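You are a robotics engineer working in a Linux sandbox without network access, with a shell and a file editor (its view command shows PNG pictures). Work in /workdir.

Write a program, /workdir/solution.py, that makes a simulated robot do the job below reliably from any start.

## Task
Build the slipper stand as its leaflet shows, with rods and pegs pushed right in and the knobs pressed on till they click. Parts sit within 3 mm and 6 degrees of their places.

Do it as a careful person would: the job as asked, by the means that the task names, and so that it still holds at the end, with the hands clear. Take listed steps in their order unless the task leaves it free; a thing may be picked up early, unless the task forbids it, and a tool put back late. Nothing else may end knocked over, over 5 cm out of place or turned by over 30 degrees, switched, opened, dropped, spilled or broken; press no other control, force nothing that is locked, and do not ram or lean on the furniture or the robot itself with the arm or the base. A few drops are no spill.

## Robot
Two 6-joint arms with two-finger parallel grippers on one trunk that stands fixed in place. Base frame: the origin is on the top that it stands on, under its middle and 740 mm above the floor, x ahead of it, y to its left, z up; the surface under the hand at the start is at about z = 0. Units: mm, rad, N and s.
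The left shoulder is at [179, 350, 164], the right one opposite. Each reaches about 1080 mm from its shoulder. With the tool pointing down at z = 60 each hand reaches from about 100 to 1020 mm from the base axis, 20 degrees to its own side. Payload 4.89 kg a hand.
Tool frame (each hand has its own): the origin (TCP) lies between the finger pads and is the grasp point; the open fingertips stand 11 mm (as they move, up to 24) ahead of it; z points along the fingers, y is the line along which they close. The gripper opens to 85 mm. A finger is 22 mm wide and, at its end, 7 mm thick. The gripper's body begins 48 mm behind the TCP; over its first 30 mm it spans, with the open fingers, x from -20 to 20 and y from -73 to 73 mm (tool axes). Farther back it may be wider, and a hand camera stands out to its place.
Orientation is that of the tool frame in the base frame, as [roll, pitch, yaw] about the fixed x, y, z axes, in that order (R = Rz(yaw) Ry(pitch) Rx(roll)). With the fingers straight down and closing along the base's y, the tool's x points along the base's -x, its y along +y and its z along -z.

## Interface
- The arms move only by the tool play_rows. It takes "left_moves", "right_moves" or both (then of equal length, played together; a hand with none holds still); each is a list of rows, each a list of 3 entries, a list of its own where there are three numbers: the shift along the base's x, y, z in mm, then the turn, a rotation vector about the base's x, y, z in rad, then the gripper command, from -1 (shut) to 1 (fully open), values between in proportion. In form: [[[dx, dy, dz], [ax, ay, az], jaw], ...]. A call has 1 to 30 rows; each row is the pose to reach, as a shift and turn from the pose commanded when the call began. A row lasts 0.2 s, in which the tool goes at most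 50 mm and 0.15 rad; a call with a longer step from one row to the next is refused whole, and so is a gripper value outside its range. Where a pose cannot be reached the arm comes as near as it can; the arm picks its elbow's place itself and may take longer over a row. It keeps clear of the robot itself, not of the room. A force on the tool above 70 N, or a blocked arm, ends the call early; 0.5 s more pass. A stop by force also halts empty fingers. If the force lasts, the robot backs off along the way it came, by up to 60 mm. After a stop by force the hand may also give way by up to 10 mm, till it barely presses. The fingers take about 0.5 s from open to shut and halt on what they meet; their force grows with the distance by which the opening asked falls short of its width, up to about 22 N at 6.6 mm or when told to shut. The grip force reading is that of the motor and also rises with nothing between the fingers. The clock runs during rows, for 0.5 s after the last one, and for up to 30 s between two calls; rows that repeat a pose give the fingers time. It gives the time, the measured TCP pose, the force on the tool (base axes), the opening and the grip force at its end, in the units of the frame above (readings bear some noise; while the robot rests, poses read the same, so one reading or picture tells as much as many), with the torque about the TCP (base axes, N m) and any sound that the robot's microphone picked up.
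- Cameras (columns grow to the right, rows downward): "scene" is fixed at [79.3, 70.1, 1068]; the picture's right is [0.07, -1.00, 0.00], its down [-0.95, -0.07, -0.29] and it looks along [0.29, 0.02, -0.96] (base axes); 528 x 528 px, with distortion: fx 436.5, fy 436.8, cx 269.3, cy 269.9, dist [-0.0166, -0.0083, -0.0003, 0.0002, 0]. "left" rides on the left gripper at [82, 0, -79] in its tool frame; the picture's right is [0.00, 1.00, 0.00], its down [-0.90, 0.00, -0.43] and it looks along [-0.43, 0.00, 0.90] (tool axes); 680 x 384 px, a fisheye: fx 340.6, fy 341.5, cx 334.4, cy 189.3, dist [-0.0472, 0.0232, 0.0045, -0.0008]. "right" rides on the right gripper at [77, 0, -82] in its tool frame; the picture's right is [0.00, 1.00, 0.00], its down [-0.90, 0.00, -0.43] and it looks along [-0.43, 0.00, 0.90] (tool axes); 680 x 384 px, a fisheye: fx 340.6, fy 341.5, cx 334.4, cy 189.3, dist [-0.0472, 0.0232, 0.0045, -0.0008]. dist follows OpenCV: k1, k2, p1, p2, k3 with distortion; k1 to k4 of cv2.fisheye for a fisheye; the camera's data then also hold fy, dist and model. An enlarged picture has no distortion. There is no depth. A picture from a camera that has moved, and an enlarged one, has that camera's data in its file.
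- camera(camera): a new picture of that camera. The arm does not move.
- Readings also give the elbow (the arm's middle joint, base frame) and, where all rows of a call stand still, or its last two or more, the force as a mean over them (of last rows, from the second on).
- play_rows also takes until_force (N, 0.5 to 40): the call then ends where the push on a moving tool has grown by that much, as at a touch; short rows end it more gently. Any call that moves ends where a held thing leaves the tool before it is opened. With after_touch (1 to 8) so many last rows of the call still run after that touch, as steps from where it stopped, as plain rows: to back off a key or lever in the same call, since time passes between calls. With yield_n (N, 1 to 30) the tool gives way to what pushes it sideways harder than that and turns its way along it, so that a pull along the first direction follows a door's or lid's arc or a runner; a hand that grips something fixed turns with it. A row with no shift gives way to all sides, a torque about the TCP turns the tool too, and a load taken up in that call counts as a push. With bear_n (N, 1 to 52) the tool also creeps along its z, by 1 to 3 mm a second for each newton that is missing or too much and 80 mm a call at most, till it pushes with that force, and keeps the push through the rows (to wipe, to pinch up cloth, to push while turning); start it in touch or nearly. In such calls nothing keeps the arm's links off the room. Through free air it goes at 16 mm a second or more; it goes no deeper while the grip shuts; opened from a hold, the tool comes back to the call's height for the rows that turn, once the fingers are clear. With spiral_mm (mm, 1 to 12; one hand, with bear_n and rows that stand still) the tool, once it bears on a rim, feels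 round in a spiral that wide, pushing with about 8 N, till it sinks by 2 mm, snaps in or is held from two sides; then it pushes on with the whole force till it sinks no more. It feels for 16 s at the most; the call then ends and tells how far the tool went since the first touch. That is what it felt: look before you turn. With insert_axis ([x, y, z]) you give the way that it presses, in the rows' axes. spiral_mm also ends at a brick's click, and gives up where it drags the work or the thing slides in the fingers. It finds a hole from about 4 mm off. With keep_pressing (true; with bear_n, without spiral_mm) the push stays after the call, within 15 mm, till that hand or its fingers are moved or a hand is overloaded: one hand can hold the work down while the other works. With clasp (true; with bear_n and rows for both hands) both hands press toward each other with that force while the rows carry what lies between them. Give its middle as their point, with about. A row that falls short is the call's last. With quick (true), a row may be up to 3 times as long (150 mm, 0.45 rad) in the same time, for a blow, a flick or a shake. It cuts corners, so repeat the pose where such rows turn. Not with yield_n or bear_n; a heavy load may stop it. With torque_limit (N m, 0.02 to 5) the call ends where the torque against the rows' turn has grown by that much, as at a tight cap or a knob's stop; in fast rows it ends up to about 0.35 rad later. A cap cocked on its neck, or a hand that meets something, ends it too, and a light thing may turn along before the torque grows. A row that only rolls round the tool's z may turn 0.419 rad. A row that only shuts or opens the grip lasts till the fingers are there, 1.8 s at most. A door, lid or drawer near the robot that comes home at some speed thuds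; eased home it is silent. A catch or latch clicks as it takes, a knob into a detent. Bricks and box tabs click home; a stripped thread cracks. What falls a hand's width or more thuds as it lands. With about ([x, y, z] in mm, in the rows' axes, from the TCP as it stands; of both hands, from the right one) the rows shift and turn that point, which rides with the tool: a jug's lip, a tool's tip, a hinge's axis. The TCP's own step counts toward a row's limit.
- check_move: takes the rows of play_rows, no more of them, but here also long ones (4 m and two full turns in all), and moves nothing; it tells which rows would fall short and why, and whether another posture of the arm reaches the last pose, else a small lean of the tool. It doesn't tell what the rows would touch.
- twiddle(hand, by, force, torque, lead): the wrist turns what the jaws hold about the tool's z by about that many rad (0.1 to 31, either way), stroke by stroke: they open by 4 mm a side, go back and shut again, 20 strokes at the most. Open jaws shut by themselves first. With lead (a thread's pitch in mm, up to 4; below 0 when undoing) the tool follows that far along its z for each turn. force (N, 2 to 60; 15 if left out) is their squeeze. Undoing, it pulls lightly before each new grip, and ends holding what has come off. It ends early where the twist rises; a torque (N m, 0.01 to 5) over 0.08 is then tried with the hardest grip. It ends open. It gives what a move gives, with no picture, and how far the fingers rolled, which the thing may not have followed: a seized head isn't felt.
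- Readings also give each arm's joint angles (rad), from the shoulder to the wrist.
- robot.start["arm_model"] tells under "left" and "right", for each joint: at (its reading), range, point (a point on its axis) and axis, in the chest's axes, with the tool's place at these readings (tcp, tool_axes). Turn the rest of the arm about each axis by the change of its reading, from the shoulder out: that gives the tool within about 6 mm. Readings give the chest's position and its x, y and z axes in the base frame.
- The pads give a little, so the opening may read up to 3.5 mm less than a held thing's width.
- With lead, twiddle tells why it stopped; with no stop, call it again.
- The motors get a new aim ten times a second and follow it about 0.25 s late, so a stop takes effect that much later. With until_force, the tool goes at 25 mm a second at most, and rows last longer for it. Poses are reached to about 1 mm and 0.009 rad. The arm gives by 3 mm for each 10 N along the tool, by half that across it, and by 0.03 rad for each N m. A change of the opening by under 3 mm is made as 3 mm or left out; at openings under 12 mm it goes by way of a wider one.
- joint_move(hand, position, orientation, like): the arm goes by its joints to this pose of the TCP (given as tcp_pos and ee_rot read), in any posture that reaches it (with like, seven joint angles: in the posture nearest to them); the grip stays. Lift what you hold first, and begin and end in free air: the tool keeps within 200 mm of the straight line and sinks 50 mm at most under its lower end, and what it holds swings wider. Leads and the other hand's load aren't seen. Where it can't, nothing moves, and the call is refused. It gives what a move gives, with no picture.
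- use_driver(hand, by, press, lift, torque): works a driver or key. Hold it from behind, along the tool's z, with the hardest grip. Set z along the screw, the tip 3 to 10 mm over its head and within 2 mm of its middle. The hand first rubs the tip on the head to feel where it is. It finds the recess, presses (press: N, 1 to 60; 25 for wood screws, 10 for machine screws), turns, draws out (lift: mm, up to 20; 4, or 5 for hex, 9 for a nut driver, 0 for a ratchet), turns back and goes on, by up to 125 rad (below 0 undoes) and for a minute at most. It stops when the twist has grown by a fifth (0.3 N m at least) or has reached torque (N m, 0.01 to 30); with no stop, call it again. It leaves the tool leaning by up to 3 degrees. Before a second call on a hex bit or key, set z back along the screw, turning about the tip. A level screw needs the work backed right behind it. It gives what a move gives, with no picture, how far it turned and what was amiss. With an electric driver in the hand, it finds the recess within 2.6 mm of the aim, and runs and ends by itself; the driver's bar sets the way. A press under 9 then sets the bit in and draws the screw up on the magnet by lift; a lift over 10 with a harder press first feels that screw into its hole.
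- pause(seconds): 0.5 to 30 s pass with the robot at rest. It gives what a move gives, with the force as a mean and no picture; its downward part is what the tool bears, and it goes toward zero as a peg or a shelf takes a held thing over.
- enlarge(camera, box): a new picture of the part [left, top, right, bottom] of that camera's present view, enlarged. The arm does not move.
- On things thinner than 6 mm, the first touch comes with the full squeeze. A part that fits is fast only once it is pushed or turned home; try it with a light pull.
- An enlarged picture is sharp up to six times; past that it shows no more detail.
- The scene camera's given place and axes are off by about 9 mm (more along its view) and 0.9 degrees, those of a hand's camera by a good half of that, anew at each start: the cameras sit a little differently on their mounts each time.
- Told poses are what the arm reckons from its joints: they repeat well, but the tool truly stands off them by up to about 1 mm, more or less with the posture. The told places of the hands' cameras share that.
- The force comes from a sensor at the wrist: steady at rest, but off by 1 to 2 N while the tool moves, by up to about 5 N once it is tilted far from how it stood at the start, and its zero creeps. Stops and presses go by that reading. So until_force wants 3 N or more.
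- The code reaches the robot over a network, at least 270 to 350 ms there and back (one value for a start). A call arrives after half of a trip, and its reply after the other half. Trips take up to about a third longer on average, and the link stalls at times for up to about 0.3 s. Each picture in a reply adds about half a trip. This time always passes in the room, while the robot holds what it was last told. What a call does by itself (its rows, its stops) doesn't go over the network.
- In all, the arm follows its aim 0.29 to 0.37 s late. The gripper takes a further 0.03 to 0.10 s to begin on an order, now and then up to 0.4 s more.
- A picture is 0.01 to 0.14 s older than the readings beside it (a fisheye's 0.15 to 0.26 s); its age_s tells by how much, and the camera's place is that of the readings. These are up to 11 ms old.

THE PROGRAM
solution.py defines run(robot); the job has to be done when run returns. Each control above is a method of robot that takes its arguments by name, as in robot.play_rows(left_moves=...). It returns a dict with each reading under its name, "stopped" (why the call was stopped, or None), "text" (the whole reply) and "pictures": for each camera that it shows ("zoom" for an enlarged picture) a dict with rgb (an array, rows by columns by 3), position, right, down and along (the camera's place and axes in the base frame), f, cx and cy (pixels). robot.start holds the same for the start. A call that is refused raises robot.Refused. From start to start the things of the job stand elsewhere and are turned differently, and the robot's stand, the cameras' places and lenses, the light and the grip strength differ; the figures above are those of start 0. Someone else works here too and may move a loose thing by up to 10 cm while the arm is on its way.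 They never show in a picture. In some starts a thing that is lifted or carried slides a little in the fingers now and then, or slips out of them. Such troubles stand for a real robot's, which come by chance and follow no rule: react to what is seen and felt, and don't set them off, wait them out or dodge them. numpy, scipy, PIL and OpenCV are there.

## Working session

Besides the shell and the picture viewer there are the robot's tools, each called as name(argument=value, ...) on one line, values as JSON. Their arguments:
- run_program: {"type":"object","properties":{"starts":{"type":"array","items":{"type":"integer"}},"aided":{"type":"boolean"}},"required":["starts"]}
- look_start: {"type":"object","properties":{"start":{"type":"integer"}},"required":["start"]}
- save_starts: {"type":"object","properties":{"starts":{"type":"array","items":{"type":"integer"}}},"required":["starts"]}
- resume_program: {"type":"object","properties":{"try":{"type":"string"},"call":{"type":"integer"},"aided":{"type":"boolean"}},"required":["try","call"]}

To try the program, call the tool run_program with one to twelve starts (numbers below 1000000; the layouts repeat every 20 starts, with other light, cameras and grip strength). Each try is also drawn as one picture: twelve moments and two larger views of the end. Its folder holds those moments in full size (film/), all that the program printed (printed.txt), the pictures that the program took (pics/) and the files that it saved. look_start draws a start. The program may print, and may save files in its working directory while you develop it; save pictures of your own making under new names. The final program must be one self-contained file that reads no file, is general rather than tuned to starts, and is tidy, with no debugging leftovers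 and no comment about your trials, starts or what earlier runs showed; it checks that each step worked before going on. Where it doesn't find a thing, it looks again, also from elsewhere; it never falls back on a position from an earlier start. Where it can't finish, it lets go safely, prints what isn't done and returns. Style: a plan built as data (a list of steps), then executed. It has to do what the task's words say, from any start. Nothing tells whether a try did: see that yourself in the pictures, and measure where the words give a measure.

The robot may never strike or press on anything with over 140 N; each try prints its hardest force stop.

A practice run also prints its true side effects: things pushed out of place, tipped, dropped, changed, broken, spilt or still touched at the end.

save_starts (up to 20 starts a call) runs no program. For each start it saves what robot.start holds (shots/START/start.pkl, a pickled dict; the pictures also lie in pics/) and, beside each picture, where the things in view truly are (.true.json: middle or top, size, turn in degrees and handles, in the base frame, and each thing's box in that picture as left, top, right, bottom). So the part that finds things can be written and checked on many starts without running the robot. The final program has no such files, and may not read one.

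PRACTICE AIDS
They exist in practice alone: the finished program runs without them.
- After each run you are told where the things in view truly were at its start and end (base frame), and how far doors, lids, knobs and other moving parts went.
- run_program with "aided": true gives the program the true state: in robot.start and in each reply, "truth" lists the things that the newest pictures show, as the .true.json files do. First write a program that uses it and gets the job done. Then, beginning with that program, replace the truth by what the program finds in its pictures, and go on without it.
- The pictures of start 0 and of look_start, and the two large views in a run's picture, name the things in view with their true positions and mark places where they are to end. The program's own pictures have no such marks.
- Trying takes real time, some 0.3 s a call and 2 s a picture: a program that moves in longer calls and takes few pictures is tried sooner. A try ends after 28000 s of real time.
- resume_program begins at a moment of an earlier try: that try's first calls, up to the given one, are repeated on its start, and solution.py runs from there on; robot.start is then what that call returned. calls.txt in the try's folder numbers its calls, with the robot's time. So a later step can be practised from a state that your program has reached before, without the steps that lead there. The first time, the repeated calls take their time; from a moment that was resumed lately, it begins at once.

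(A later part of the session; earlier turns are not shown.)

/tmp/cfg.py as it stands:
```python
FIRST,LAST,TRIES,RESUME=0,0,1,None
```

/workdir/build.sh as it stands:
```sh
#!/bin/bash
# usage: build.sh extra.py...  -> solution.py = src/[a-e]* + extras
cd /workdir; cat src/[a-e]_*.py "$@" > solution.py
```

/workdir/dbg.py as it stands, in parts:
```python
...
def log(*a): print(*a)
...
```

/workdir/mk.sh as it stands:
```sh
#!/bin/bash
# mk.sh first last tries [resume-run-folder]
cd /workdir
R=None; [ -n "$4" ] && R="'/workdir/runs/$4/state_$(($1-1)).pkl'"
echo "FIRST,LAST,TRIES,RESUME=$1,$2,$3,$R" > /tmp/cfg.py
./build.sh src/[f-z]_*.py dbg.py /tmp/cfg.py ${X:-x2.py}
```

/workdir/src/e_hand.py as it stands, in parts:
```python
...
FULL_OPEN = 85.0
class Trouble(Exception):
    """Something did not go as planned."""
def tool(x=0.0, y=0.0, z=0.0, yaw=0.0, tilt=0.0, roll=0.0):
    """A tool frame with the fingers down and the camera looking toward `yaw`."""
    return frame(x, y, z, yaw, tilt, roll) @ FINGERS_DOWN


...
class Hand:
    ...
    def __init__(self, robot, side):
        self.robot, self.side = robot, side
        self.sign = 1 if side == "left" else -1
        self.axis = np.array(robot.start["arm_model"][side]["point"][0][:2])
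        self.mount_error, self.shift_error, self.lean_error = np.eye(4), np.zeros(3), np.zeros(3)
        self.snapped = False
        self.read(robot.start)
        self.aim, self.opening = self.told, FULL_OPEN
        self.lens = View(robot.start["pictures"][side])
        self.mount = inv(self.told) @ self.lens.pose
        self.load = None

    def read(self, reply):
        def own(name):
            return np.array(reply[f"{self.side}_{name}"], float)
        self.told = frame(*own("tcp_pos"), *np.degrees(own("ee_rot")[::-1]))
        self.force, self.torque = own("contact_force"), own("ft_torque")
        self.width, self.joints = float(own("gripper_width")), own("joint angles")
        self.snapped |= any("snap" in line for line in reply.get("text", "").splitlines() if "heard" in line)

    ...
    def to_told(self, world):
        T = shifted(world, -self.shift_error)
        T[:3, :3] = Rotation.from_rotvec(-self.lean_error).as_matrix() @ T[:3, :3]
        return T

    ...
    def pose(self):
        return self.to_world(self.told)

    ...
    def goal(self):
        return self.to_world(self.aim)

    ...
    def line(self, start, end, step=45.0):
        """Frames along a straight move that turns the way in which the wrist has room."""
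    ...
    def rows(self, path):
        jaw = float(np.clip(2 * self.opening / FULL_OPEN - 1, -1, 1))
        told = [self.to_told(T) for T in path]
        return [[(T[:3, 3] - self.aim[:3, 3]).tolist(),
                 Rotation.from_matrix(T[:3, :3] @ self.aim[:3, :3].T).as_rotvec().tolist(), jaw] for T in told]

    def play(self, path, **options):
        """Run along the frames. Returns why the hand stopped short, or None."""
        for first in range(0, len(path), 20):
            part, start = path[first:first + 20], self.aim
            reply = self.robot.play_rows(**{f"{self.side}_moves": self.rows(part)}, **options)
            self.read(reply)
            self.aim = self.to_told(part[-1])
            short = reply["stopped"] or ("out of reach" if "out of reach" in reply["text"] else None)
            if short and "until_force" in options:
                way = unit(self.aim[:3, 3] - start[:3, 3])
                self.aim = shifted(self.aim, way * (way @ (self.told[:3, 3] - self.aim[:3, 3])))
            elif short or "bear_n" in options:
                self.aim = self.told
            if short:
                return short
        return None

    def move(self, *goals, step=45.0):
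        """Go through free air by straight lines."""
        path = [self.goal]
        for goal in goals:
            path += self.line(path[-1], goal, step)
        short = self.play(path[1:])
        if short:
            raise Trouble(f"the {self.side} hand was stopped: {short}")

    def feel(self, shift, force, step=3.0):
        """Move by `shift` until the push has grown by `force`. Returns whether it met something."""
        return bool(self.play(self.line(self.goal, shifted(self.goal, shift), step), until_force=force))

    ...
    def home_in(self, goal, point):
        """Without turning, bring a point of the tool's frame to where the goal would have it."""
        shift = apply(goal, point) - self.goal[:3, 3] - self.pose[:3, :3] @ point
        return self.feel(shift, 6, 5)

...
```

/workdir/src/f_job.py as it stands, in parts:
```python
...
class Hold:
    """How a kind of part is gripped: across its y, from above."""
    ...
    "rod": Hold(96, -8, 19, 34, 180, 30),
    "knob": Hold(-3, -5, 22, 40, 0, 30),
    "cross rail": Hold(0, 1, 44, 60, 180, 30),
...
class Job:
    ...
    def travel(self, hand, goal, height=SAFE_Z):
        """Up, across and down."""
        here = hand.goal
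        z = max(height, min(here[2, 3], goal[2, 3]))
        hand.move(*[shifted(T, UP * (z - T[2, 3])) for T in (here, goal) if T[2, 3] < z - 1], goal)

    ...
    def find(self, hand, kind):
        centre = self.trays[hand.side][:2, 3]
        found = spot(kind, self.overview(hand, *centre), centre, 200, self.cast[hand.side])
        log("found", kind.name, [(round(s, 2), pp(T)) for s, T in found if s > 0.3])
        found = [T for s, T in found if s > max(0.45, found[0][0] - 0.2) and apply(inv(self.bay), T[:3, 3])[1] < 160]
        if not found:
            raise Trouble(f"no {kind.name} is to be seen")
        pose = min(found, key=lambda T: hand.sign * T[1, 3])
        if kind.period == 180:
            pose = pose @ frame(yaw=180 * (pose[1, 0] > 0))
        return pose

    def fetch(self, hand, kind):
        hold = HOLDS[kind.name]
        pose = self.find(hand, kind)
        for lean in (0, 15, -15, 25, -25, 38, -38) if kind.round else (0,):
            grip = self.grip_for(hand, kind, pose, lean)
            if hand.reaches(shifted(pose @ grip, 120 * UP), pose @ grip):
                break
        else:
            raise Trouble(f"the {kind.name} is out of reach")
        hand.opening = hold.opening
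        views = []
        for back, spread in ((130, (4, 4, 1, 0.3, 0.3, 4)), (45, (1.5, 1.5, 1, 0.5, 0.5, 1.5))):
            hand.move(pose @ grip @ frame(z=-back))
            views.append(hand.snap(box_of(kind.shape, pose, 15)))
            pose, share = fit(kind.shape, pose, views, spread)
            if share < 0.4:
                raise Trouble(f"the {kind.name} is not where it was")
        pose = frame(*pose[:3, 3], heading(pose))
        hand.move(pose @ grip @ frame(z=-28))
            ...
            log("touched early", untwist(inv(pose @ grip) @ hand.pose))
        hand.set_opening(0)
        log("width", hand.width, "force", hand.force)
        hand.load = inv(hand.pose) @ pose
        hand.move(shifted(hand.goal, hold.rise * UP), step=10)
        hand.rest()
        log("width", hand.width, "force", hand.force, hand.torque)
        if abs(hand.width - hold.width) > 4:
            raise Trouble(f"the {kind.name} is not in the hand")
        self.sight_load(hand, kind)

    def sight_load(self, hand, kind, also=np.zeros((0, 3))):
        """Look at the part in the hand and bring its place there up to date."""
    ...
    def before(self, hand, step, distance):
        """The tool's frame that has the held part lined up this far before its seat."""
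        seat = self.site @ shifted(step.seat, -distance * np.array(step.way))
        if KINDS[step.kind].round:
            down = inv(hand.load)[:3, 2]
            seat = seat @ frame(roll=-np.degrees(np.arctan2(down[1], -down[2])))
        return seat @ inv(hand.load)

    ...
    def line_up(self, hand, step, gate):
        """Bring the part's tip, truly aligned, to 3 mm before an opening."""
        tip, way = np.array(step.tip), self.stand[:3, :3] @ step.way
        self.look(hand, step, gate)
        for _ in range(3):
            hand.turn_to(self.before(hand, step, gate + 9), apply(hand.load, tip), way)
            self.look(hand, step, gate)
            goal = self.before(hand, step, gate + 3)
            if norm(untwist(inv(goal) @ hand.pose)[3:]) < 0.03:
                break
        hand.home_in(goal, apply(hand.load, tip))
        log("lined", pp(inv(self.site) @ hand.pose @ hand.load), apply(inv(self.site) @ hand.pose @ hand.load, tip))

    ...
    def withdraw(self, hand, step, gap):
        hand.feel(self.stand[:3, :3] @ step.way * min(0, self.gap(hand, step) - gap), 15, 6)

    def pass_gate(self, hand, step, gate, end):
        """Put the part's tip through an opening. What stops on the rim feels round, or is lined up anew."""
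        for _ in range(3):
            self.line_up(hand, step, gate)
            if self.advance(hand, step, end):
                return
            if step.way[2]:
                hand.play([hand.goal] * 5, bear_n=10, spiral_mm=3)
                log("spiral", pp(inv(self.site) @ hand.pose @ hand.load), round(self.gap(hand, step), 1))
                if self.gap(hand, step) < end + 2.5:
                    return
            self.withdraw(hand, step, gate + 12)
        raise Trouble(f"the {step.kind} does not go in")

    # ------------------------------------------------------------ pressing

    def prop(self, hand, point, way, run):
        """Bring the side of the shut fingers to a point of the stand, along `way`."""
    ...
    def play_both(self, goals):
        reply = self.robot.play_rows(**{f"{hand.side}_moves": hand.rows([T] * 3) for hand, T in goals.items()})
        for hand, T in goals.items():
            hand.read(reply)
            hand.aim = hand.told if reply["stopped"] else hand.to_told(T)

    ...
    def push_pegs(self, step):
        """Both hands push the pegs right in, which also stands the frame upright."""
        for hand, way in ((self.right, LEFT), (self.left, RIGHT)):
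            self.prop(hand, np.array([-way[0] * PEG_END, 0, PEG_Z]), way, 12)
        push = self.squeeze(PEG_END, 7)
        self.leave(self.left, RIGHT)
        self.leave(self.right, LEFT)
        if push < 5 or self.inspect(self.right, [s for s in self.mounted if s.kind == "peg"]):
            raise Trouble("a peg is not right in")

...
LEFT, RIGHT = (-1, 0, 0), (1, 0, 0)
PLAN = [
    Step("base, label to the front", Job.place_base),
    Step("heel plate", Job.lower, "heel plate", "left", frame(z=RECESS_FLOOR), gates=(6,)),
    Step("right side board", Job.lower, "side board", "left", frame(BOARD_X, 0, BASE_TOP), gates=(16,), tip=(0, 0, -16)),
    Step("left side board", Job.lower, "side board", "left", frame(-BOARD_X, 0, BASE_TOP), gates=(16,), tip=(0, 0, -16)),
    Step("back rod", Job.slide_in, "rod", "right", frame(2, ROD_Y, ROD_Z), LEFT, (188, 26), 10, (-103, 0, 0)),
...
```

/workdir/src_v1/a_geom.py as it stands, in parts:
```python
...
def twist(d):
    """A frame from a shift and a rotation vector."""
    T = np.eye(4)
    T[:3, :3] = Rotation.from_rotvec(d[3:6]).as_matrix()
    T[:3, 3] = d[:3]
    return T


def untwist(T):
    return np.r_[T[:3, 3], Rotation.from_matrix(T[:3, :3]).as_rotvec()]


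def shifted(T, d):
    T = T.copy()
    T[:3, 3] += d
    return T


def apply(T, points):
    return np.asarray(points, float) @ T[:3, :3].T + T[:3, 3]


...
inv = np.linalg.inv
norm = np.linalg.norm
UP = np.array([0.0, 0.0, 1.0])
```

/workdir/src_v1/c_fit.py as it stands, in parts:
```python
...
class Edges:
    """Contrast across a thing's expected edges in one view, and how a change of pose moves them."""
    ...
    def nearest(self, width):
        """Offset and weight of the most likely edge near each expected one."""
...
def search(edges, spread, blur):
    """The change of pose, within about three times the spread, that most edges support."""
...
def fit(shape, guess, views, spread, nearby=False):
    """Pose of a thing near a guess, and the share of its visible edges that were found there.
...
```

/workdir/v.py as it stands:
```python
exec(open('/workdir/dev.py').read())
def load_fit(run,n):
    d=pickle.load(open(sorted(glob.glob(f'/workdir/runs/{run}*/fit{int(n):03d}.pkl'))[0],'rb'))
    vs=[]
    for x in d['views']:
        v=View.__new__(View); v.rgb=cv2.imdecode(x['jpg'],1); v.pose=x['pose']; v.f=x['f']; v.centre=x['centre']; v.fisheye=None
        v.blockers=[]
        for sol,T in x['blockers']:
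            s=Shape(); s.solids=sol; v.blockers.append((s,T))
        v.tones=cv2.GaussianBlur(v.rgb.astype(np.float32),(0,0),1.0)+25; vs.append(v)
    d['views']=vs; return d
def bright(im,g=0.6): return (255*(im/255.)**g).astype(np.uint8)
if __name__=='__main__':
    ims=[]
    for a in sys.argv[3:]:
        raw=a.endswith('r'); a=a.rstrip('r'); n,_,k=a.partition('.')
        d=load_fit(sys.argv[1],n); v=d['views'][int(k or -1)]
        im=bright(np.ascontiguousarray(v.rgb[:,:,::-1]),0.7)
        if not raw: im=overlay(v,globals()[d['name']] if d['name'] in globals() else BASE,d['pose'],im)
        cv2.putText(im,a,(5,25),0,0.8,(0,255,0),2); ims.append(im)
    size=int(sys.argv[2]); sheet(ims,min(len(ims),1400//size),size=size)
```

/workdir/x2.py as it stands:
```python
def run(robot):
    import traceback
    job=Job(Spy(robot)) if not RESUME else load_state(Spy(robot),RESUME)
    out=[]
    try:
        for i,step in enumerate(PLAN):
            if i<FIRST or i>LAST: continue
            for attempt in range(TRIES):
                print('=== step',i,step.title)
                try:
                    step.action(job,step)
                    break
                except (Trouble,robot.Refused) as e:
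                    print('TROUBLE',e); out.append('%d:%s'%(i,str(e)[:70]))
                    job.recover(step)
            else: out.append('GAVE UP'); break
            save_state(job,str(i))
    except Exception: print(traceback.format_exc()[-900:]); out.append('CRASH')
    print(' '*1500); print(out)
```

View /tmp/m.png

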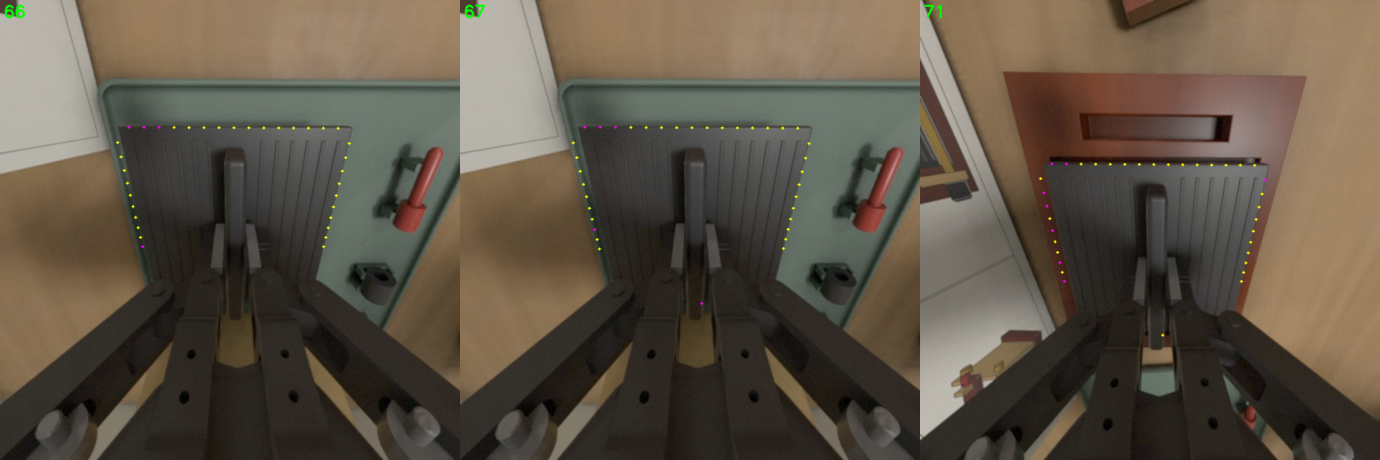

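```bash
cd /workdir; cat > /tmp/t.py <<'E'
exec(open('/workdir/v.py').read().split("if __name__")[0])
import collections
rng=np.random.default_rng(0)
def scores(shape,pose,views):
    es=[e for e in (Edges(v,shape,pose,3) for v in views) if len(e.world)]
    if not es: return 0,0
    w=np.hstack([e.nearest(max(.5,1.5*es[0].pixel))[1] for e in es])
    return np.mean(w>0.1),w.mean()
R=collections.defaultdict(list)
for run in ('023_start1','023_start2','023_start3'):
    for f in sorted(glob.glob(f'/workdir/runs/{run}/fit*.pkl'))[40::2]:
        d=load_fit(run,f[-7:-4]); sh=globals()[d['name']]
        if d['share']<0.6: continue
        a=scores(sh,d['pose'],d['views'])
        P=d['pose']@twist(np.r_[rng.choice([-1,1],2)*rng.uniform(25,35,2),0,0,0,0.3])
        p,_=fit(sh,P,d['views'],(3,1,1,.3,1,1))
        R[d['name']].append(a+scores(sh,p,d['views']))
for k,v in R.items():
    v=np.array(v); print(k,len(v),'share true',np.percentile(v[:,0],[0,10,50]),'false',np.percentile(v[:,2],[50,90,100]),'| mean true',np.percentile(v[:,1],[0,10,50]),'false',np.percentile(v[:,3],[50,90,100]))
E
python /tmp/t.py
```

```text
BASE 55 share true [0.67 0.84 0.92] false [0.21 0.34 0.41] | mean true [0.36 0.48 0.6 ] false [0.08 0.15 0.19]
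PLATE 14 share true [0.57 0.74 0.86] false [0.17 0.25 0.33] | mean true [0.37 0.4  0.55] false [0.07 0.12 0.13]
BOARD 75 share true [0.61 0.67 0.78] false [0.19 0.31 0.45] | mean true [0.34 0.39 0.46] false [0.08 0.13 0.22]
ROD 44 share true [0.65 0.74 0.86] false [0.2  0.4  0.75] | mean true [0.34 0.45 0.52] false [0.08 0.19 0.29]
KNOB 24 share true [0.62 0.72 0.81] false [0.05 0.31 0.4 ] | mean true [0.34 0.44 0.53] false [0.02 0.1  0.19]
RAIL 8 share true [0.85 0.89 0.93] false [0.21 0.35 0.4 ] | mean true [0.52 0.55 0.59] false [0.07 0.13 0.15]
PEG 24 share true [0.56 0.85 0.96] false [0.09 0.32 0.4 ] | mean true [0.39 0.56 0.71] false [0.03 0.16 0.21]
```

```bash
cd /workdir; grep -E "^(found|width|touched)" runs/023_start3/printed.txt | cut -c1-110 | grep -vE "\] \[" ; awk '/=== step 2 /{f=1} /STATE 2/{f=0} f' runs/023_start3/printed.txt | sed -E 's/M \[[^]]*\]//' | cut -c1-150 | sed -n 3,16p
```

```text
found heel plate [(0.71, '(380.5 339.0 5.0|y91.0 p0.0 r0.0)')]
width 9.9 force [1.  0.3 0.9]
found side board [(0.8, '(370.0 510.0 22.0|y92.3 p0.0 r0.0)'), (0.79, '(371.5 451.5 22.0|y92.3 p0.0 r0.0)'), (
width 26.0 force [1.1 0.4 1.1]
found side board [(0.77, '(370.0 510.0 22.0|y92.3 p0.0 r0.0)'), (0.5, '(215.5 366.0 22.0|y13.8 p0.0 r0.0)'), (
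width 26.0 force [-0.7 -0.3  1.1]
found rod [(0.75, '(266.5 -238.5 22.3|y-88.5 p0.0 r0.0)'), (0.73, '(311.5 -237.0 22.3|y-88.5 p0.0 r0.0)'), (0.
width 18.3 force [-0.1  0.4  0.6]
found rod [(0.74, '(266.5 -240.0 22.3|y-88.5 p0.0 r0.0)'), (0.38, '(241.0 -243.0 22.3|y-73.5 p0.0 r0.0)'), (0.
width 18.9 force [-0.4  0.9  0.9]
found knob [(0.71, '(251.5 477.0 22.3|y88.0 p0.0 r0.0)'), (0.66, '(253.0 406.5 22.3|y88.0 p0.0 r0.0)')]
width 24.5 force [3.4 0.2 1.7]
found knob [(0.75, '(247.0 477.0 22.3|y88.0 p0.0 r0.0)')]
width 24.5 force [3.9 0.5 1.3]
found cross rail [(0.86, '(376.0 -232.0 13.0|y91.7 p0.0 r0.0)')]
width 44.0 force [-0.5  0.7  1.2]
found peg [(0.75, '(449.5 -312.0 22.3|y-85.0 p0.0 r0.0)')]
width 14.9 force [-0.4  0.5  0.6]
found peg [(0.73, '(245.5 312.0 22.3|y91.7 p0.0 r0.0)')]
width 13.9 force [2.9 1.1 3.1]
found side board [(0.8, '(370.0 510.0 22.0|y92.3 p0.0 r0.0)'), (0.79, '(371.5 451.5 22.0|y92.3 p0.0 r0.0)'), (0.51, '(214.0 367.5 22.0|y13.8 p0.0 r0.0
   #94 l n14  [368.2, 450.3, 286.1] F [0.1, -0.2, 0.3]  w 50.5 
   fit074 BOARD (371.8 449.0 22.5|y-88.3 p0.0 r0.1) 0.80
   #96 l n2  [368.8, 447.3, 202.1] F [-0.3, 0.2, 0.1]  w 50.5 
   fit075 BOARD (372.0 449.0 22.4|y-88.3 p0.1 r0.1) 0.78
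   #98 l n1  [368.6, 447.2, 184.4] F [-0.1, 0.0, 0.3]  w 50.5 
   #99 l n6 {'until_force': 5} [369.6, 447.4, 156.9] F [-0.1, 0.2, 0.3]  w 50.5 
   #100 l n3  [369.7, 447.4, 157.1] F [1.1, 0.4, 1.1]  w 26.0 
width 26.0 force [1.1 0.4 1.1]
   #101 l n4  [368.6, 446.9, 196.7] F [0.4, 0.4, -1.4]  w 26.0 
width 26.0 force [ 0.   0.2 -1.6] [-0.03  0.02  0.  ]
   fit076 BOARD~ (369.4 448.2 62.0|y-87.8 p-0.0 r-0.2) 0.86
load (1.5 -0.8 134.5|y0.6 p0.2 r-179.9) 0.86
   #104 l n12  [361.3, 1.3, 201.6] F [-0.5, 0.1, -1.1]  w 26.0 
```

```bash
cd /workdir; for r in 021_start0 023_start1 023_start2 023_start3; do echo $r; awk '/=== step (6|7|10|11) /{f=1} /=== step (8|12)/{f=0} f' runs/$r/printed.txt | grep -E "^(width|touched|load)" | awk '/^load/{if(!l)print; l=1; next}{l=0; print}' | cut -c1-50 | paste - - - | column -t -s$'\t'; done; grep -nE "fit.* (KNOB|PEG) " runs/023_start3/printed.txt | head -3; grep -n "step 11" -A8 runs/023_start3/printed.txt | grep fit
```

```text
021_start0
023_start1
023_start2
023_start3
423:   fit160 KNOB (254.3 405.8 22.4|y-88.0 p0.0 r0.0) 0.90
425:   fit161 KNOB (254.4 405.8 22.7|y-87.8 p0.1 r0.0) 0.90
433:   fit163 KNOB (252.6 405.9 50.8|y-87.8 p-0.0 r-0.2) 0.89
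621-   fit197 PEG (248.0 312.2 22.3|y92.6 p0.0 r-0.0) 0.91
623-   fit198 PEG (248.1 312.3 22.8|y92.5 p-0.1 r0.0) 0.94bash: column: command not found
bash: column: command not found
bash: column: command not found
bash: column: command not found
```

```bash
cd /workdir; for r in 021_start0 023_start1 023_start2 023_start3; do echo $r; awk '/=== step (6|7|10|11) /{f=1} /=== step (8|12)/{f=0} f' runs/$r/printed.txt | grep -E "^(width|touched|load)" | awk '/^load/{if(!l)print; l=1; next}{l=0; print}' | cut -c1-46 | paste - - - ; done | grep -v "^load.*load"; python v.py 023_start3 460 160r 161r 198r
```

```text
021_start0
width 21.7 force [-2.9 -0.6  4.1]	width 21.7 force [-0.2 -0.5 -0.5] [ 0.06 -0.01	load (-3.4 1.1 19.7|y179.8 p0.0 r-180.0)
width 21.7 force [-3.  -0.8  4.6]	width 21.7 force [-0.4 -0.4 -1.1] [ 0.03 -0.05	load (-3.6 1.0 19.6|y-179.9 p0.0 r-180.0)
023_start1
width 24.4 force [ 3.2 -0.9  1.4]	width 22.1 force [ 1.3 -0.8 -0.9] [ 0.14  0.19	load (-5.2 1.0 22.2|y179.7 p-0.7 r-165.6) 0.82
width 24.8 force [ 5.  -1.  -0.5]	width 22.1 force [ 1.  -1.4 -1. ] [ 0.21  0.15	load (-6.2 1.0 23.2|y179.5 p-1.1 r-165.3) 0.82
width 14.7 force [ 0.1 -0.1  0.8]	width 14.7 force [-0.9  0.3  1. ] [-0.06 -0.13	load (-21.8 -0.3 22.3|y0.1 p-0.3 r-180.0) 0.98
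width 14.7 force [1.1 0.4 0. ]	width 14.7 force [ 1.1 -0.5 -0.4] [ 0.09  0.14	load (-21.5 1.1 21.5|y0.1 p-0.2 r-179.8) 0.88
023_start2
width 21.6 force [-4.8  0.4  5.5]	width 21.6 force [-0.3 -0.9 -0.4] [ 0.14 -0.02	load (-4.0 0.1 20.0|y179.6 p0.3 r-179.8) 0.8
width 21.6 force [-4.7 -0.5  6.2]	width 21.6 force [-0.3  0.3 -0.6] [-0.02 -0.01	load (-4.6 0.1 20.6|y179.6 p0.4 r-179.7) 0.84
width 15.1 force [ 4.1 -0.5  4.7]	width 14.9 force [ 0.  -0.2 -1.1] [0.04 0.   0	load (-20.1 -0.4 22.0|y-0.1 p-0.2 r-179.8) 0.9
023_start3
width 24.5 force [3.4 0.2 1.7]	width 22.0 force [ 0.9  0.4 -0.6] [-0.05  0.12	load (-1.9 -0.6 20.4|y179.8 p-0.1 r-165.3) 0.8
width 24.5 force [3.9 0.5 1.3]	width 22.0 force [ 1.1  0.3 -0.6] [-0.05  0.15	load (-2.7 -0.7 21.3|y-179.7 p-0.1 r-165.3) 0.
width 14.9 force [-0.4  0.5  0.6]	width 14.9 force [-0.3  0.5 -0.3] [-0.04 -0.04	load (-20.3 -0.3 22.8|y-0.1 p-0.1 r-179.8) 0.9
width 13.9 force [2.9 1.1 3.1]	width 13.9 force [ 1.2  0.1 -0.6] [-0.01  0.16	load (-19.7 -0.5 24.3|y0.0 p0.0 r165.0) 1.0
```

View /tmp/m.png

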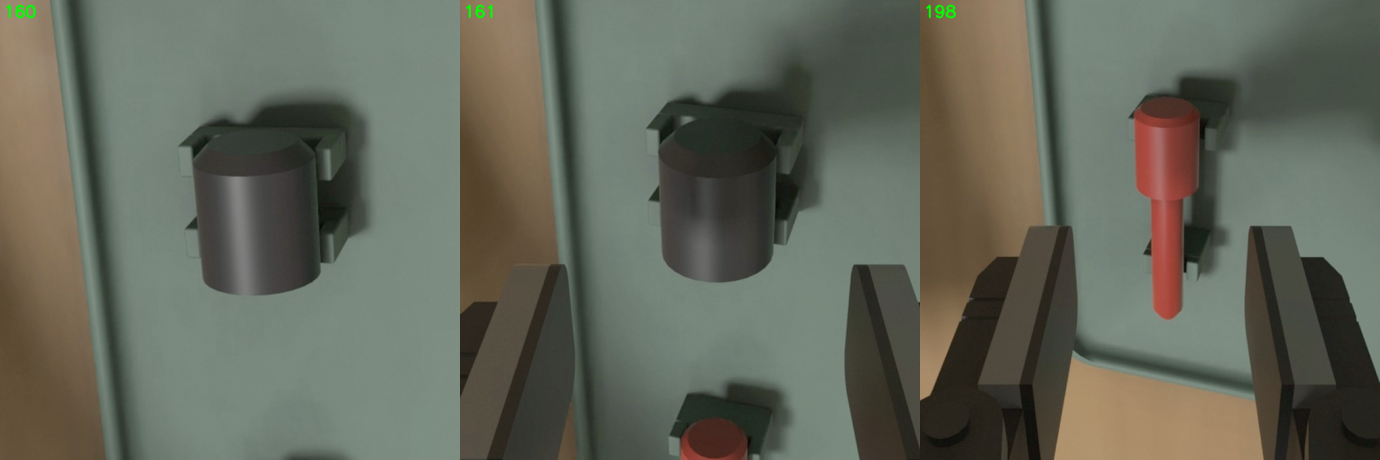

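```bash
cd /workdir; cat > x4.py <<'E'
def run(robot):
    job=Job(robot)
    print([ (np.round(r,2).tolist()) for r in robot.start['arm_model']['left']['range']])
    def chk(h,T,tag):
        path=[h.goal]+h.line(h.goal,T,400)
        t=robot.check_move(**{f"{h.side}_moves":h.rows(path[1:])})['text']; print(tag,t.replace('\n',' / ')[:420])
    def jm(h,T,like=None):
        try:
            r=robot.joint_move(hand=h.side,position=T[:3,3].tolist(),orientation=Rotation.from_matrix(T[:3,:3]).as_euler('xyz').tolist(),**({'like':list(like)} if like is not None else {}))
            h.read(r); h.aim=T; print('jm',r['t'],r['stopped'],h.joints,r[h.side+'_elbow'],(h.told-T)[:3,3])
        except robot.Refused as e: print('refused',str(e)[:300])
    L=job.left
    L.move(tool(380,380,400,-90)); print(L.joints)
    chk(L,tool(188,327,43,-90),'knobA'); chk(L,tool(188,397,43,-90),'knobB'); chk(L,tool(250,420,43,-90),'knobC')
    j=L.joints.copy(); like=j.copy(); like[4]-=np.pi; like[5]*=-1; like[6]+=np.pi*(1 if j[6]<0 else -1)
    jm(L,L.told,like)
    for T,tag in ((tool(188,327,43,-90),'A'),(tool(188,397,43,-90),'B'),(tool(250,420,43,-90),'C'),(tool(188,234,43,90),'peg'),(tool(188,397,43,-90,roll=5),'B+5'),(tool(188,397,43,-90,roll=-5),'B-5'),(tool(188,397,43,-90,tilt=12),'Bt'),(tool(188,397,43,-90,tilt=-12),'B-t')):
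        chk(L,T,tag)
    L.move(tool(200,340,120,-90)); print(L.joints); robot.camera(camera='scene')
    L.move(tool(380,380,400,-90))
    jm(L,L.told,j)
E
X=x4.py ./mk.sh 0 0 1
```

```text
(no output)
```

run_program(starts=[14])

```text
start 14: the program crashed; ended at 9 s after 13 calls; force stops 0; side effects: none; picture: runs/025_start14/film.png
truly, at the start (base frame, mm): slipper stand base middle [186.0, -14.0, 12.0], turned -102.0 degrees; heel plate middle [313.0, 254.0, 20.0], turned -90.0 degrees; cross rail middle [319.0, -295.0, 19.0], turned 90.0 degrees; slipper sign middle [361.0, -256.0, 22.0], turned -90.0 degrees; side board middle [307.0, 427.0, 86.0], turned -90.0 degrees; brass rod middle [180.0, -318.0, 22.0], turned 0.0 degrees; locking peg middle [188.0, 234.0, 22.0], turned -179.0 degrees; side board middle [307.0, 366.0, 86.0], turned -90.0 degrees; brass rod middle [225.0, -318.0, 22.0], turned 0.0 degrees; locking peg middle [361.0, -396.0, 22.0], turned -172.0 degrees; rod knob middle [188.0, 397.0, 22.0], turned 0.0 degrees; rod knob middle [188.0, 327.0, 22.0], turned 0.0 degrees; slipper stand leaflet middle [495.0, 0.0, 133.0], turned -90.0 degrees; rod tray middle [273.0, -316.0, 10.0], turned -90.0 degrees
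truly, at the end (base frame, mm): slipper stand base middle [186.0, -14.0, 12.0], turned -102.0 degrees; heel plate middle [313.0, 254.0, 20.0], turned -90.0 degrees; cross rail middle [319.0, -295.0, 19.0], turned 90.0 degrees; slipper sign middle [361.0, -256.0, 22.0], turned -90.0 degrees; side board middle [307.0, 427.0, 86.0], turned -90.0 degrees; brass rod middle [180.0, -318.0, 22.0], turned 0.0 degrees; locking peg middle [188.0, 234.0, 22.0], turned -179.0 degrees; side board middle [307.0, 366.0, 86.0], turned -90.0 degrees; brass rod middle [225.0, -318.0, 22.0], turned 0.0 degrees; locking peg middle [361.0, -396.0, 22.0], turned -172.0 degrees; rod knob middle [188.0, 397.0, 22.0], turned 0.0 degrees; rod knob middle [188.0, 327.0, 22.0], turned 0.0 degrees; rod tray middle [273.0, -316.0, 10.0], turned -90.0 degrees; slipper stand leaflet middle [495.0, 0.0, 133.0], turned -90.0 degrees; board tray middle [272.0, 315.0, 11.0], turned -90.0 degrees
)
knobC left hand would fall short: row 1 (row 1: the arm would meet the robot's body; short by 30.0 mm and 0.0 rad; no clear posture reaches the last pose from here; it does with the tool turned by [0.0, 0.262, 0.0] rad about the base axes)
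jm 5.5 None [-0.3  -0.45  0.    1.78  1.32  1.57 -1.87] [-115.9, 358.1, 546.0] [ 0.1  0.2 -0.3]
A left hand would fall short: row 2 (row 2: the arm would meet the robot's body; short by 133.0 mm and 0.0 rad; no clear posture reaches the last pose from here; it does with the tool turned by [0.367, 0.367, 0.0] rad about the base axes)
B left hand would fall short: row 2 (row 2: the arm would meet the robot's body; short by 136.0 mm and 0.0 rad; no clear posture reaches the last pose from here)
C left hand would fall short: row 1 (row 1: the arm would meet the robot's body; short by 30.0 mm and 0.0 rad; no clear posture reaches the last pose from here; it does with the tool turned by [0.0, 0.262, 0.0] rad about the base axes)
peg left hand would fall short: row 23 (row 23: the arm would meet the robot's body; short by 13.0 mm and 0.087 rad; no clear posture reaches the last pose from here; it does with the tool turned by [0.0, -0.262, 0.0] rad about the base axes)
B+5 left hand would fall short: row 2 (row 2: the arm would meet the robot's body; short by 147.0 mm and 0.017 rad; no clear posture reaches the last pose from here)
B-5 left hand would fall short: row 2 (row 2: the arm would meet the robot's body; short by 123.0 mm and 0.035 rad; no clear posture reaches the last pose from here)
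Bt left hand would fall short: row 2 (row 2: the arm would meet the robot's body; short by 100.0 mm and 0.052 rad; no clear posture reaches the last pose from here)
Traceback (most recent call last):
  File "solution.py", line 1284, in run
    chk(L,T,tag)
    ~~~^^^^^^^^^
  File "solution.py", line 1272, in chk
    t=robot.check_move(**{f"{h.side}_moves":h.rows(path[1:])})['text']; print(tag,t.replace('\n',' / ')[:420])
      ~~~~~~~~~~~~~~~~^^^^^^^^^^^^^^^^^^^^^^^^^^^^^^^^^^^^^^^^
Refused: the rows must be a list of 1 to 30 entries
```

```bash
cd /workdir; cat > x4.py <<'E'
def run(robot):
    import re
    job=Job(robot)
    def chk(h,T):
        path=[h.goal]+h.line(h.goal,shifted(T,300*UP),400); path+=h.line(path[-1],T,400)
        try: t=robot.check_move(**{f"{h.side}_moves":h.rows(path[1:][::-1][::len(path)//30+1][::-1])})['text']
        except robot.Refused as e: return 'ref'
        if 'every row' in t: return 'ok'
        m=re.search(r'row \d+: ([^;]*); short by ([\d.]+)',t); return (m.group(1).split()[-1]+m.group(2)) if m else t[:80]
    L,R=job.left,job.right
    L.move(tool(420,420,400,-90)); R.move(tool(380,-380,400,90))
    for opening in (85,30):
        L.opening=opening
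        print('L',opening,[ (yaw,[chk(L,tool(x,400,43,yaw)) for x in (190,220,250,270)]) for yaw in (-90,0,90)])
    for tilt in (15,30,45,-15,-30,-45):
        print('tilt',tilt,[chk(L,tool(x,y,43,-90,tilt)) for x,y in ((188,397),(188,327),(250,404),(250,475))])
    for roll in (5,10,15,20,25,30,35,-10,-20):
        print('roll',roll,[chk(L,tool(x,y,43,-90,0,roll)) for x,y in ((188,397),(188,327),(250,404),(250,475))])
    L.move(tool(420,650,450,0))
    R.move(tool(380,0,400,90))
    print('R',[ (yaw,[chk(R,tool(x,y,43,yaw)) for x,y in ((188,397),(188,327),(250,404),(250,475))]) for yaw in (90,180,-90)])
    print(' '*600)
E
X=x4.py ./mk.sh 0 0 1
```

```text
(no output)
```

run_program(starts=[14])

```text
start 14: the program crashed; ended at 41 s after 87 calls; force stops 0; side effects: none; picture: runs/026_start14/film.png
truly, at the start (base frame, mm): slipper stand base middle [186.0, -14.0, 12.0], turned -102.0 degrees; heel plate middle [313.0, 254.0, 20.0], turned -90.0 degrees; cross rail middle [319.0, -295.0, 19.0], turned 90.0 degrees; slipper sign middle [361.0, -256.0, 22.0], turned -90.0 degrees; side board middle [307.0, 427.0, 86.0], turned -90.0 degrees; brass rod middle [180.0, -318.0, 22.0], turned 0.0 degrees; locking peg middle [188.0, 234.0, 22.0], turned -179.0 degrees; side board middle [307.0, 366.0, 86.0], turned -90.0 degrees; brass rod middle [225.0, -318.0, 22.0], turned 0.0 degrees; locking peg middle [361.0, -396.0, 22.0], turned -172.0 degrees; rod knob middle [188.0, 397.0, 22.0], turned 0.0 degrees; rod knob middle [188.0, 327.0, 22.0], turned 0.0 degrees; slipper stand leaflet middle [495.0, 0.0, 133.0], turned -90.0 degrees; rod tray middle [273.0, -316.0, 10.0], turned -90.0 degrees
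truly, at the end (base frame, mm): slipper stand base middle [186.0, -14.0, 12.0], turned -102.0 degrees; heel plate middle [313.0, 254.0, 20.0], turned -90.0 degrees; cross rail middle [319.0, -295.0, 19.0], turned 90.0 degrees; slipper sign middle [361.0, -256.0, 22.0], turned -90.0 degrees; side board middle [307.0, 427.0, 86.0], turned -90.0 degrees; brass rod middle [180.0, -318.0, 22.0], turned 0.0 degrees; locking peg middle [188.0, 234.0, 22.0], turned -179.0 degrees; side board middle [307.0, 366.0, 86.0], turned -90.0 degrees; brass rod middle [225.0, -318.0, 22.0], turned 0.0 degrees; locking peg middle [361.0, -396.0, 22.0], turned -172.0 degrees; rod knob middle [188.0, 397.0, 22.0], turned 0.0 degrees; rod knob middle [188.0, 327.0, 22.0], turned 0.0 degrees; rod tray middle [273.0, -316.0, 10.0], turned -90.0 degrees
L 85 [(-90, ['body13.0', 'body195.0', 'body119.0', 'body21.0']), (0, ['body14.0', 'body201.0', 'body80.0', 'body21.0']), (90, ['body13.0', 'body195.0', 'body119.0', 'body23.0'])]
L 30 [(-90, ['body13.0', 'body195.0', 'body119.0', 'body21.0']), (0, ['body14.0', 'body201.0', 'body80.0', 'body21.0']), (90, ['body13.0', 'body195.0', 'body119.0', 'body23.0'])]
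tilt 15 ['body194.0', 'body128.0', 'body41.0', 'body58.0']
tilt 30 ['body177.0', 'ok', 'body33.0', 'body81.0']
tilt 45 ['body161.0', 'ok', 'ok', 'body92.0']
tilt -15 ['shoulder)4.0', 'posture9.0', 'body195.0', 'body35.0']
tilt -30 ['shoulder)4.0', 'body32.0', 'body210.0', 'body161.0']
tilt -45 ['shoulder)3.0', 'shoulder)3.0', 'body229.0', 'body166.0']
roll 5 ['body33.0', 'body217.0', 'body177.0', 'body282.0']
roll 10 ['body50.0', 'posture12.0', 'body209.0', 'body16.0']
roll 15 ['body64.0', 'posture36.0', 'body14.0', 'body32.0']
roll 20 ['body76.0', 'posture54.0', 'body28.0', 'body44.0']
roll 25 ['body26.0', 'posture5.0', 'body39.0', 'shoulder)4.0']
roll 30 ['body36.0', 'posture18.0', 'body4.0', 'shoulder)4.0']
roll 35 ['body8.0', 'posture42.0', 'posture23.0', 'shoulder)3.0']
roll -10 ['body191.0', 'body191.0', 'ok', 'ok']
roll -20 ['body177.0', 'body175.0', 'ok', 'ok']
Traceback (most recent call last):
  File "solution.py", line 1285, in run
    L.move(tool(420,650,450,0))
    ~~~~~~^^^^^^^^^^^^^^^^^^^^^
  File "solution.py", line 562, in move
    raise Trouble(f"the {self.side} hand was stopped: {short}")
<run_path>.Trouble: the left hand was stopped: stopped in row 9 (left hand): the arm was blocked (forearm on something outside); the commanded pose is now the measured one
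```

```bash
cd /workdir; head -3 runs/026*/printed.txt | cut -c1-300; for i in $(seq 0 19); do python - $i <<'E'
import json,sys,glob
T={}
for f in glob.glob(f'/workdir/shots/{sys.argv[1]}/pics/*.true.json'):
    d=json.load(open(f))
    for t in (d if isinstance(d,list) else d.get('things',d)): T[(t['name'],tuple(t['centre']))]=t
import math
o=[]
for (n,c) in T:
    if n in('rod knob','locking peg','brass rod'):
        y=c[1]-(96 if n=='brass rod' else 0)
        r=math.hypot(c[0]-60,abs(y)-420)
        if r<240: o.append('%s%d'%(n.split()[1][0],r))
print(sys.argv[1],' '.join(sorted(o)),end=' | ')
E
done
```

```text
L 85 [(-90, ['body13.0', 'body195.0', 'body119.0', 'body21.0']), (0, ['body14.0', 'body201.0', 'body80.0', 'body21.0']), (90, ['body13.0', 'body195.0', 'body119.0', 'body23.0'])]
L 30 [(-90, ['body13.0', 'body195.0', 'body119.0', 'body21.0']), (0, ['body14.0', 'body201.0', 'body80.0', 'body21.0']), (90, ['body13.0', 'body195.0', 'body119.0', 'body23.0'])]
tilt 15 ['body194.0', 'body128.0', 'body41.0', 'body58.0']
0  | 1 k217 k232 | 2 r207 | 3 k193 k198 p222 r220 | 4 r229 | 5 k202 k212 p223 r174 r214 | 6 k221 k235 p234 r210 | 7 k193 k202 p215 r218 | 8 r239 | 9 k160 k182 p173 r184 r221 | 10 k229 p229 | 11  | 12 k217 | 13 k181 k195 r175 r220 | 14 k130 k158 p225 r120 r165 | 15 k212 k234 p215 r224 | 16 k175 k192 p191 r226 | 17 k216 | 18  | 19 k189 k215 r209 | 
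```

```bash
cd /workdir; head -1 runs/025*/printed.txt; ls runs/026*/film; python - <<'E'
import cv2,glob,numpy as np
ims=[cv2.resize(cv2.imread(f'/workdir/shots/{i}/pics/000_scene.png'),(280,280)) for i in (14,9,5,13,16,3,1,7,19)]
ims.append(cv2.resize(cv2.imread(sorted(glob.glob('/workdir/runs/026*/film/*'))[-1]),(280,280)))
cv2.imwrite('/tmp/m.png',np.vstack([np.hstack(ims[:5]),np.hstack(ims[5:])]))
E
```

```text
[[-2.97, 2.97], [-1.66, 1.95], [0.0, 0.0], [0.03, 2.86], [-1.15, 4.76], [-2.97, 2.97], [-3.05, 3.05]]
00_0s.png
01_7s.png
02_7s.png
03_12s.png
04_17s.png
05_22s.png
06_22s.png
07_27s.png
08_32s.png
09_40s.png
10_40s.png
11_41s.png
```

View /tmp/m.png

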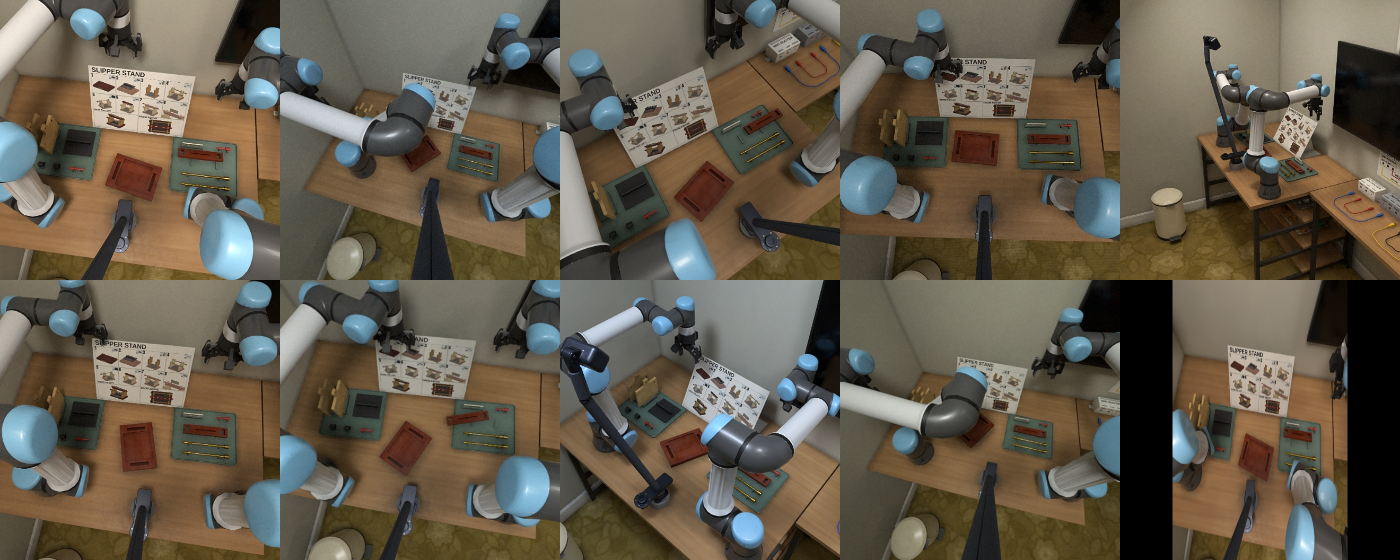

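```bash
cd /workdir
python - <<'E'
p='src/e_hand.py'; s=open(p).read()
s=s.replace("self.aim, self.opening = self.told, FULL_OPEN","self.aim, self.aim_known, self.opening = self.told, True, FULL_OPEN")
s=s.replace('''            if short and "until_force" in options:''','''            self.aim_known &= not short and "bear_n" not in options
            if short and "until_force" in options:''')
s=s.replace('''    def move(self, *goals''','''    def settle(self):
        """After a stop the commanded pose is in doubt. A move by the joints, on the spot, sets it anew."""
        if not self.aim_known:
            self.aim, self.aim_known = self.told, True
            self.read(self.robot.joint_move(
                hand=self.side, position=self.aim[:3, 3].tolist(), like=self.joints.tolist(),
                orientation=Rotation.from_matrix(self.aim[:3, :3]).as_euler("xyz").tolist()))

    def move(self, *goals''')
s=s.replace('''        shift = apply(goal, point) - self.goal[:3, 3] - self.pose[:3, :3] @ point
        return self.feel(shift, 6, 5)''','''        return self.feel(apply(goal, point) - apply(self.pose, point), 5, 5)''')
open(p,'w').write(s)
p='src/f_job.py'; s=open(p).read()
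s=s.replace('''        here = hand.goal
        z = max(height''','''        hand.settle()
        here = hand.goal
        z = max(height''')
s=s.replace('''        hand.home_in(goal, apply(hand.load, tip))
        log(''','''        for distance in (5.5, 2):
            if hand.home_in(self.before(hand, step, gate + distance), apply(hand.load, tip)):
                break
        log(''')
s=s.replace('''            goal = self.before(hand, step, gate + 3)
            if norm(untwist(inv(goal) @ hand.pose)[3:]) < 0.03:''','''            if norm(untwist(inv(self.before(hand, step, gate)) @ hand.pose)[3:]) < 0.03:''')
s=s.replace('to 3 mm before an opening','to just before an opening')
s=s.replace('''            self.withdraw(hand, step, gate + 12)
''','''            self.withdraw(hand, step, gate + 12)
            if gate == step.gates[0]:
                hand.settle()
''')
s=s.replace('''            raise Trouble(f"the {kind.name} is not in the hand")
        self.sight_load(hand, kind)
''','''            raise Trouble(f"the {kind.name} is not in the hand")
''')
s=s.replace('''        for hand, way in ((self.right, LEFT), (self.left, RIGHT)):
            self.prop(hand, np.array([-way''','''        self.left.snapped = False
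        for hand, way in ((self.right, LEFT), (self.left, RIGHT)):
            self.prop(hand, np.array([-way''')
s=s.replace("hand.aim = hand.told if reply[\"stopped\"] else hand.to_told(T)","hand.aim = hand.told if reply[\"stopped\"] else hand.to_told(T)")
s=s.replace('''        found = [T for s, T in found if s > max(0.45, found[0][0] - 0.2) and apply(inv(self.bay), T[:3, 3])[1] < 160]
''','''        loose = sum(s.kind == kind.name and s.side == hand.side and s not in self.mounted for s in PLAN)
        found = [T for s, T in found[:loose] if s > max(0.5, found[0][0] - 0.15) and apply(inv(self.bay), T[:3, 3])[1] < 160]
''')
s=s.replace('''    "knob": Hold(-3, -5, 22, 40, 0, 30),''','''    "knob": Hold(-3, -3.5, 22, 40, 0, 30),''')
s=s.replace("for lean in (0, 15, -15, 25, -25, 38, -38) if kind.round else (0,):","for lean in (0, 8, -8, 14, -14, 20, -20, 28, -28, 38, -38) if kind.round else (0,):")
s=s.replace('''        hand.opening = hold.opening
        views = []''','''        log("lean", lean, round(norm((pose @ grip)[:2, 3] - hand.axis)))
        hand.opening = hold.opening
        views = []''')
open(p,'w').write(s)
E
sed -i "s/print(' '\*1500); print(out)/print(' '*3000); print(out)/" x2.py; ./mk.sh 0 14 3
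```

```text
(no output)
```

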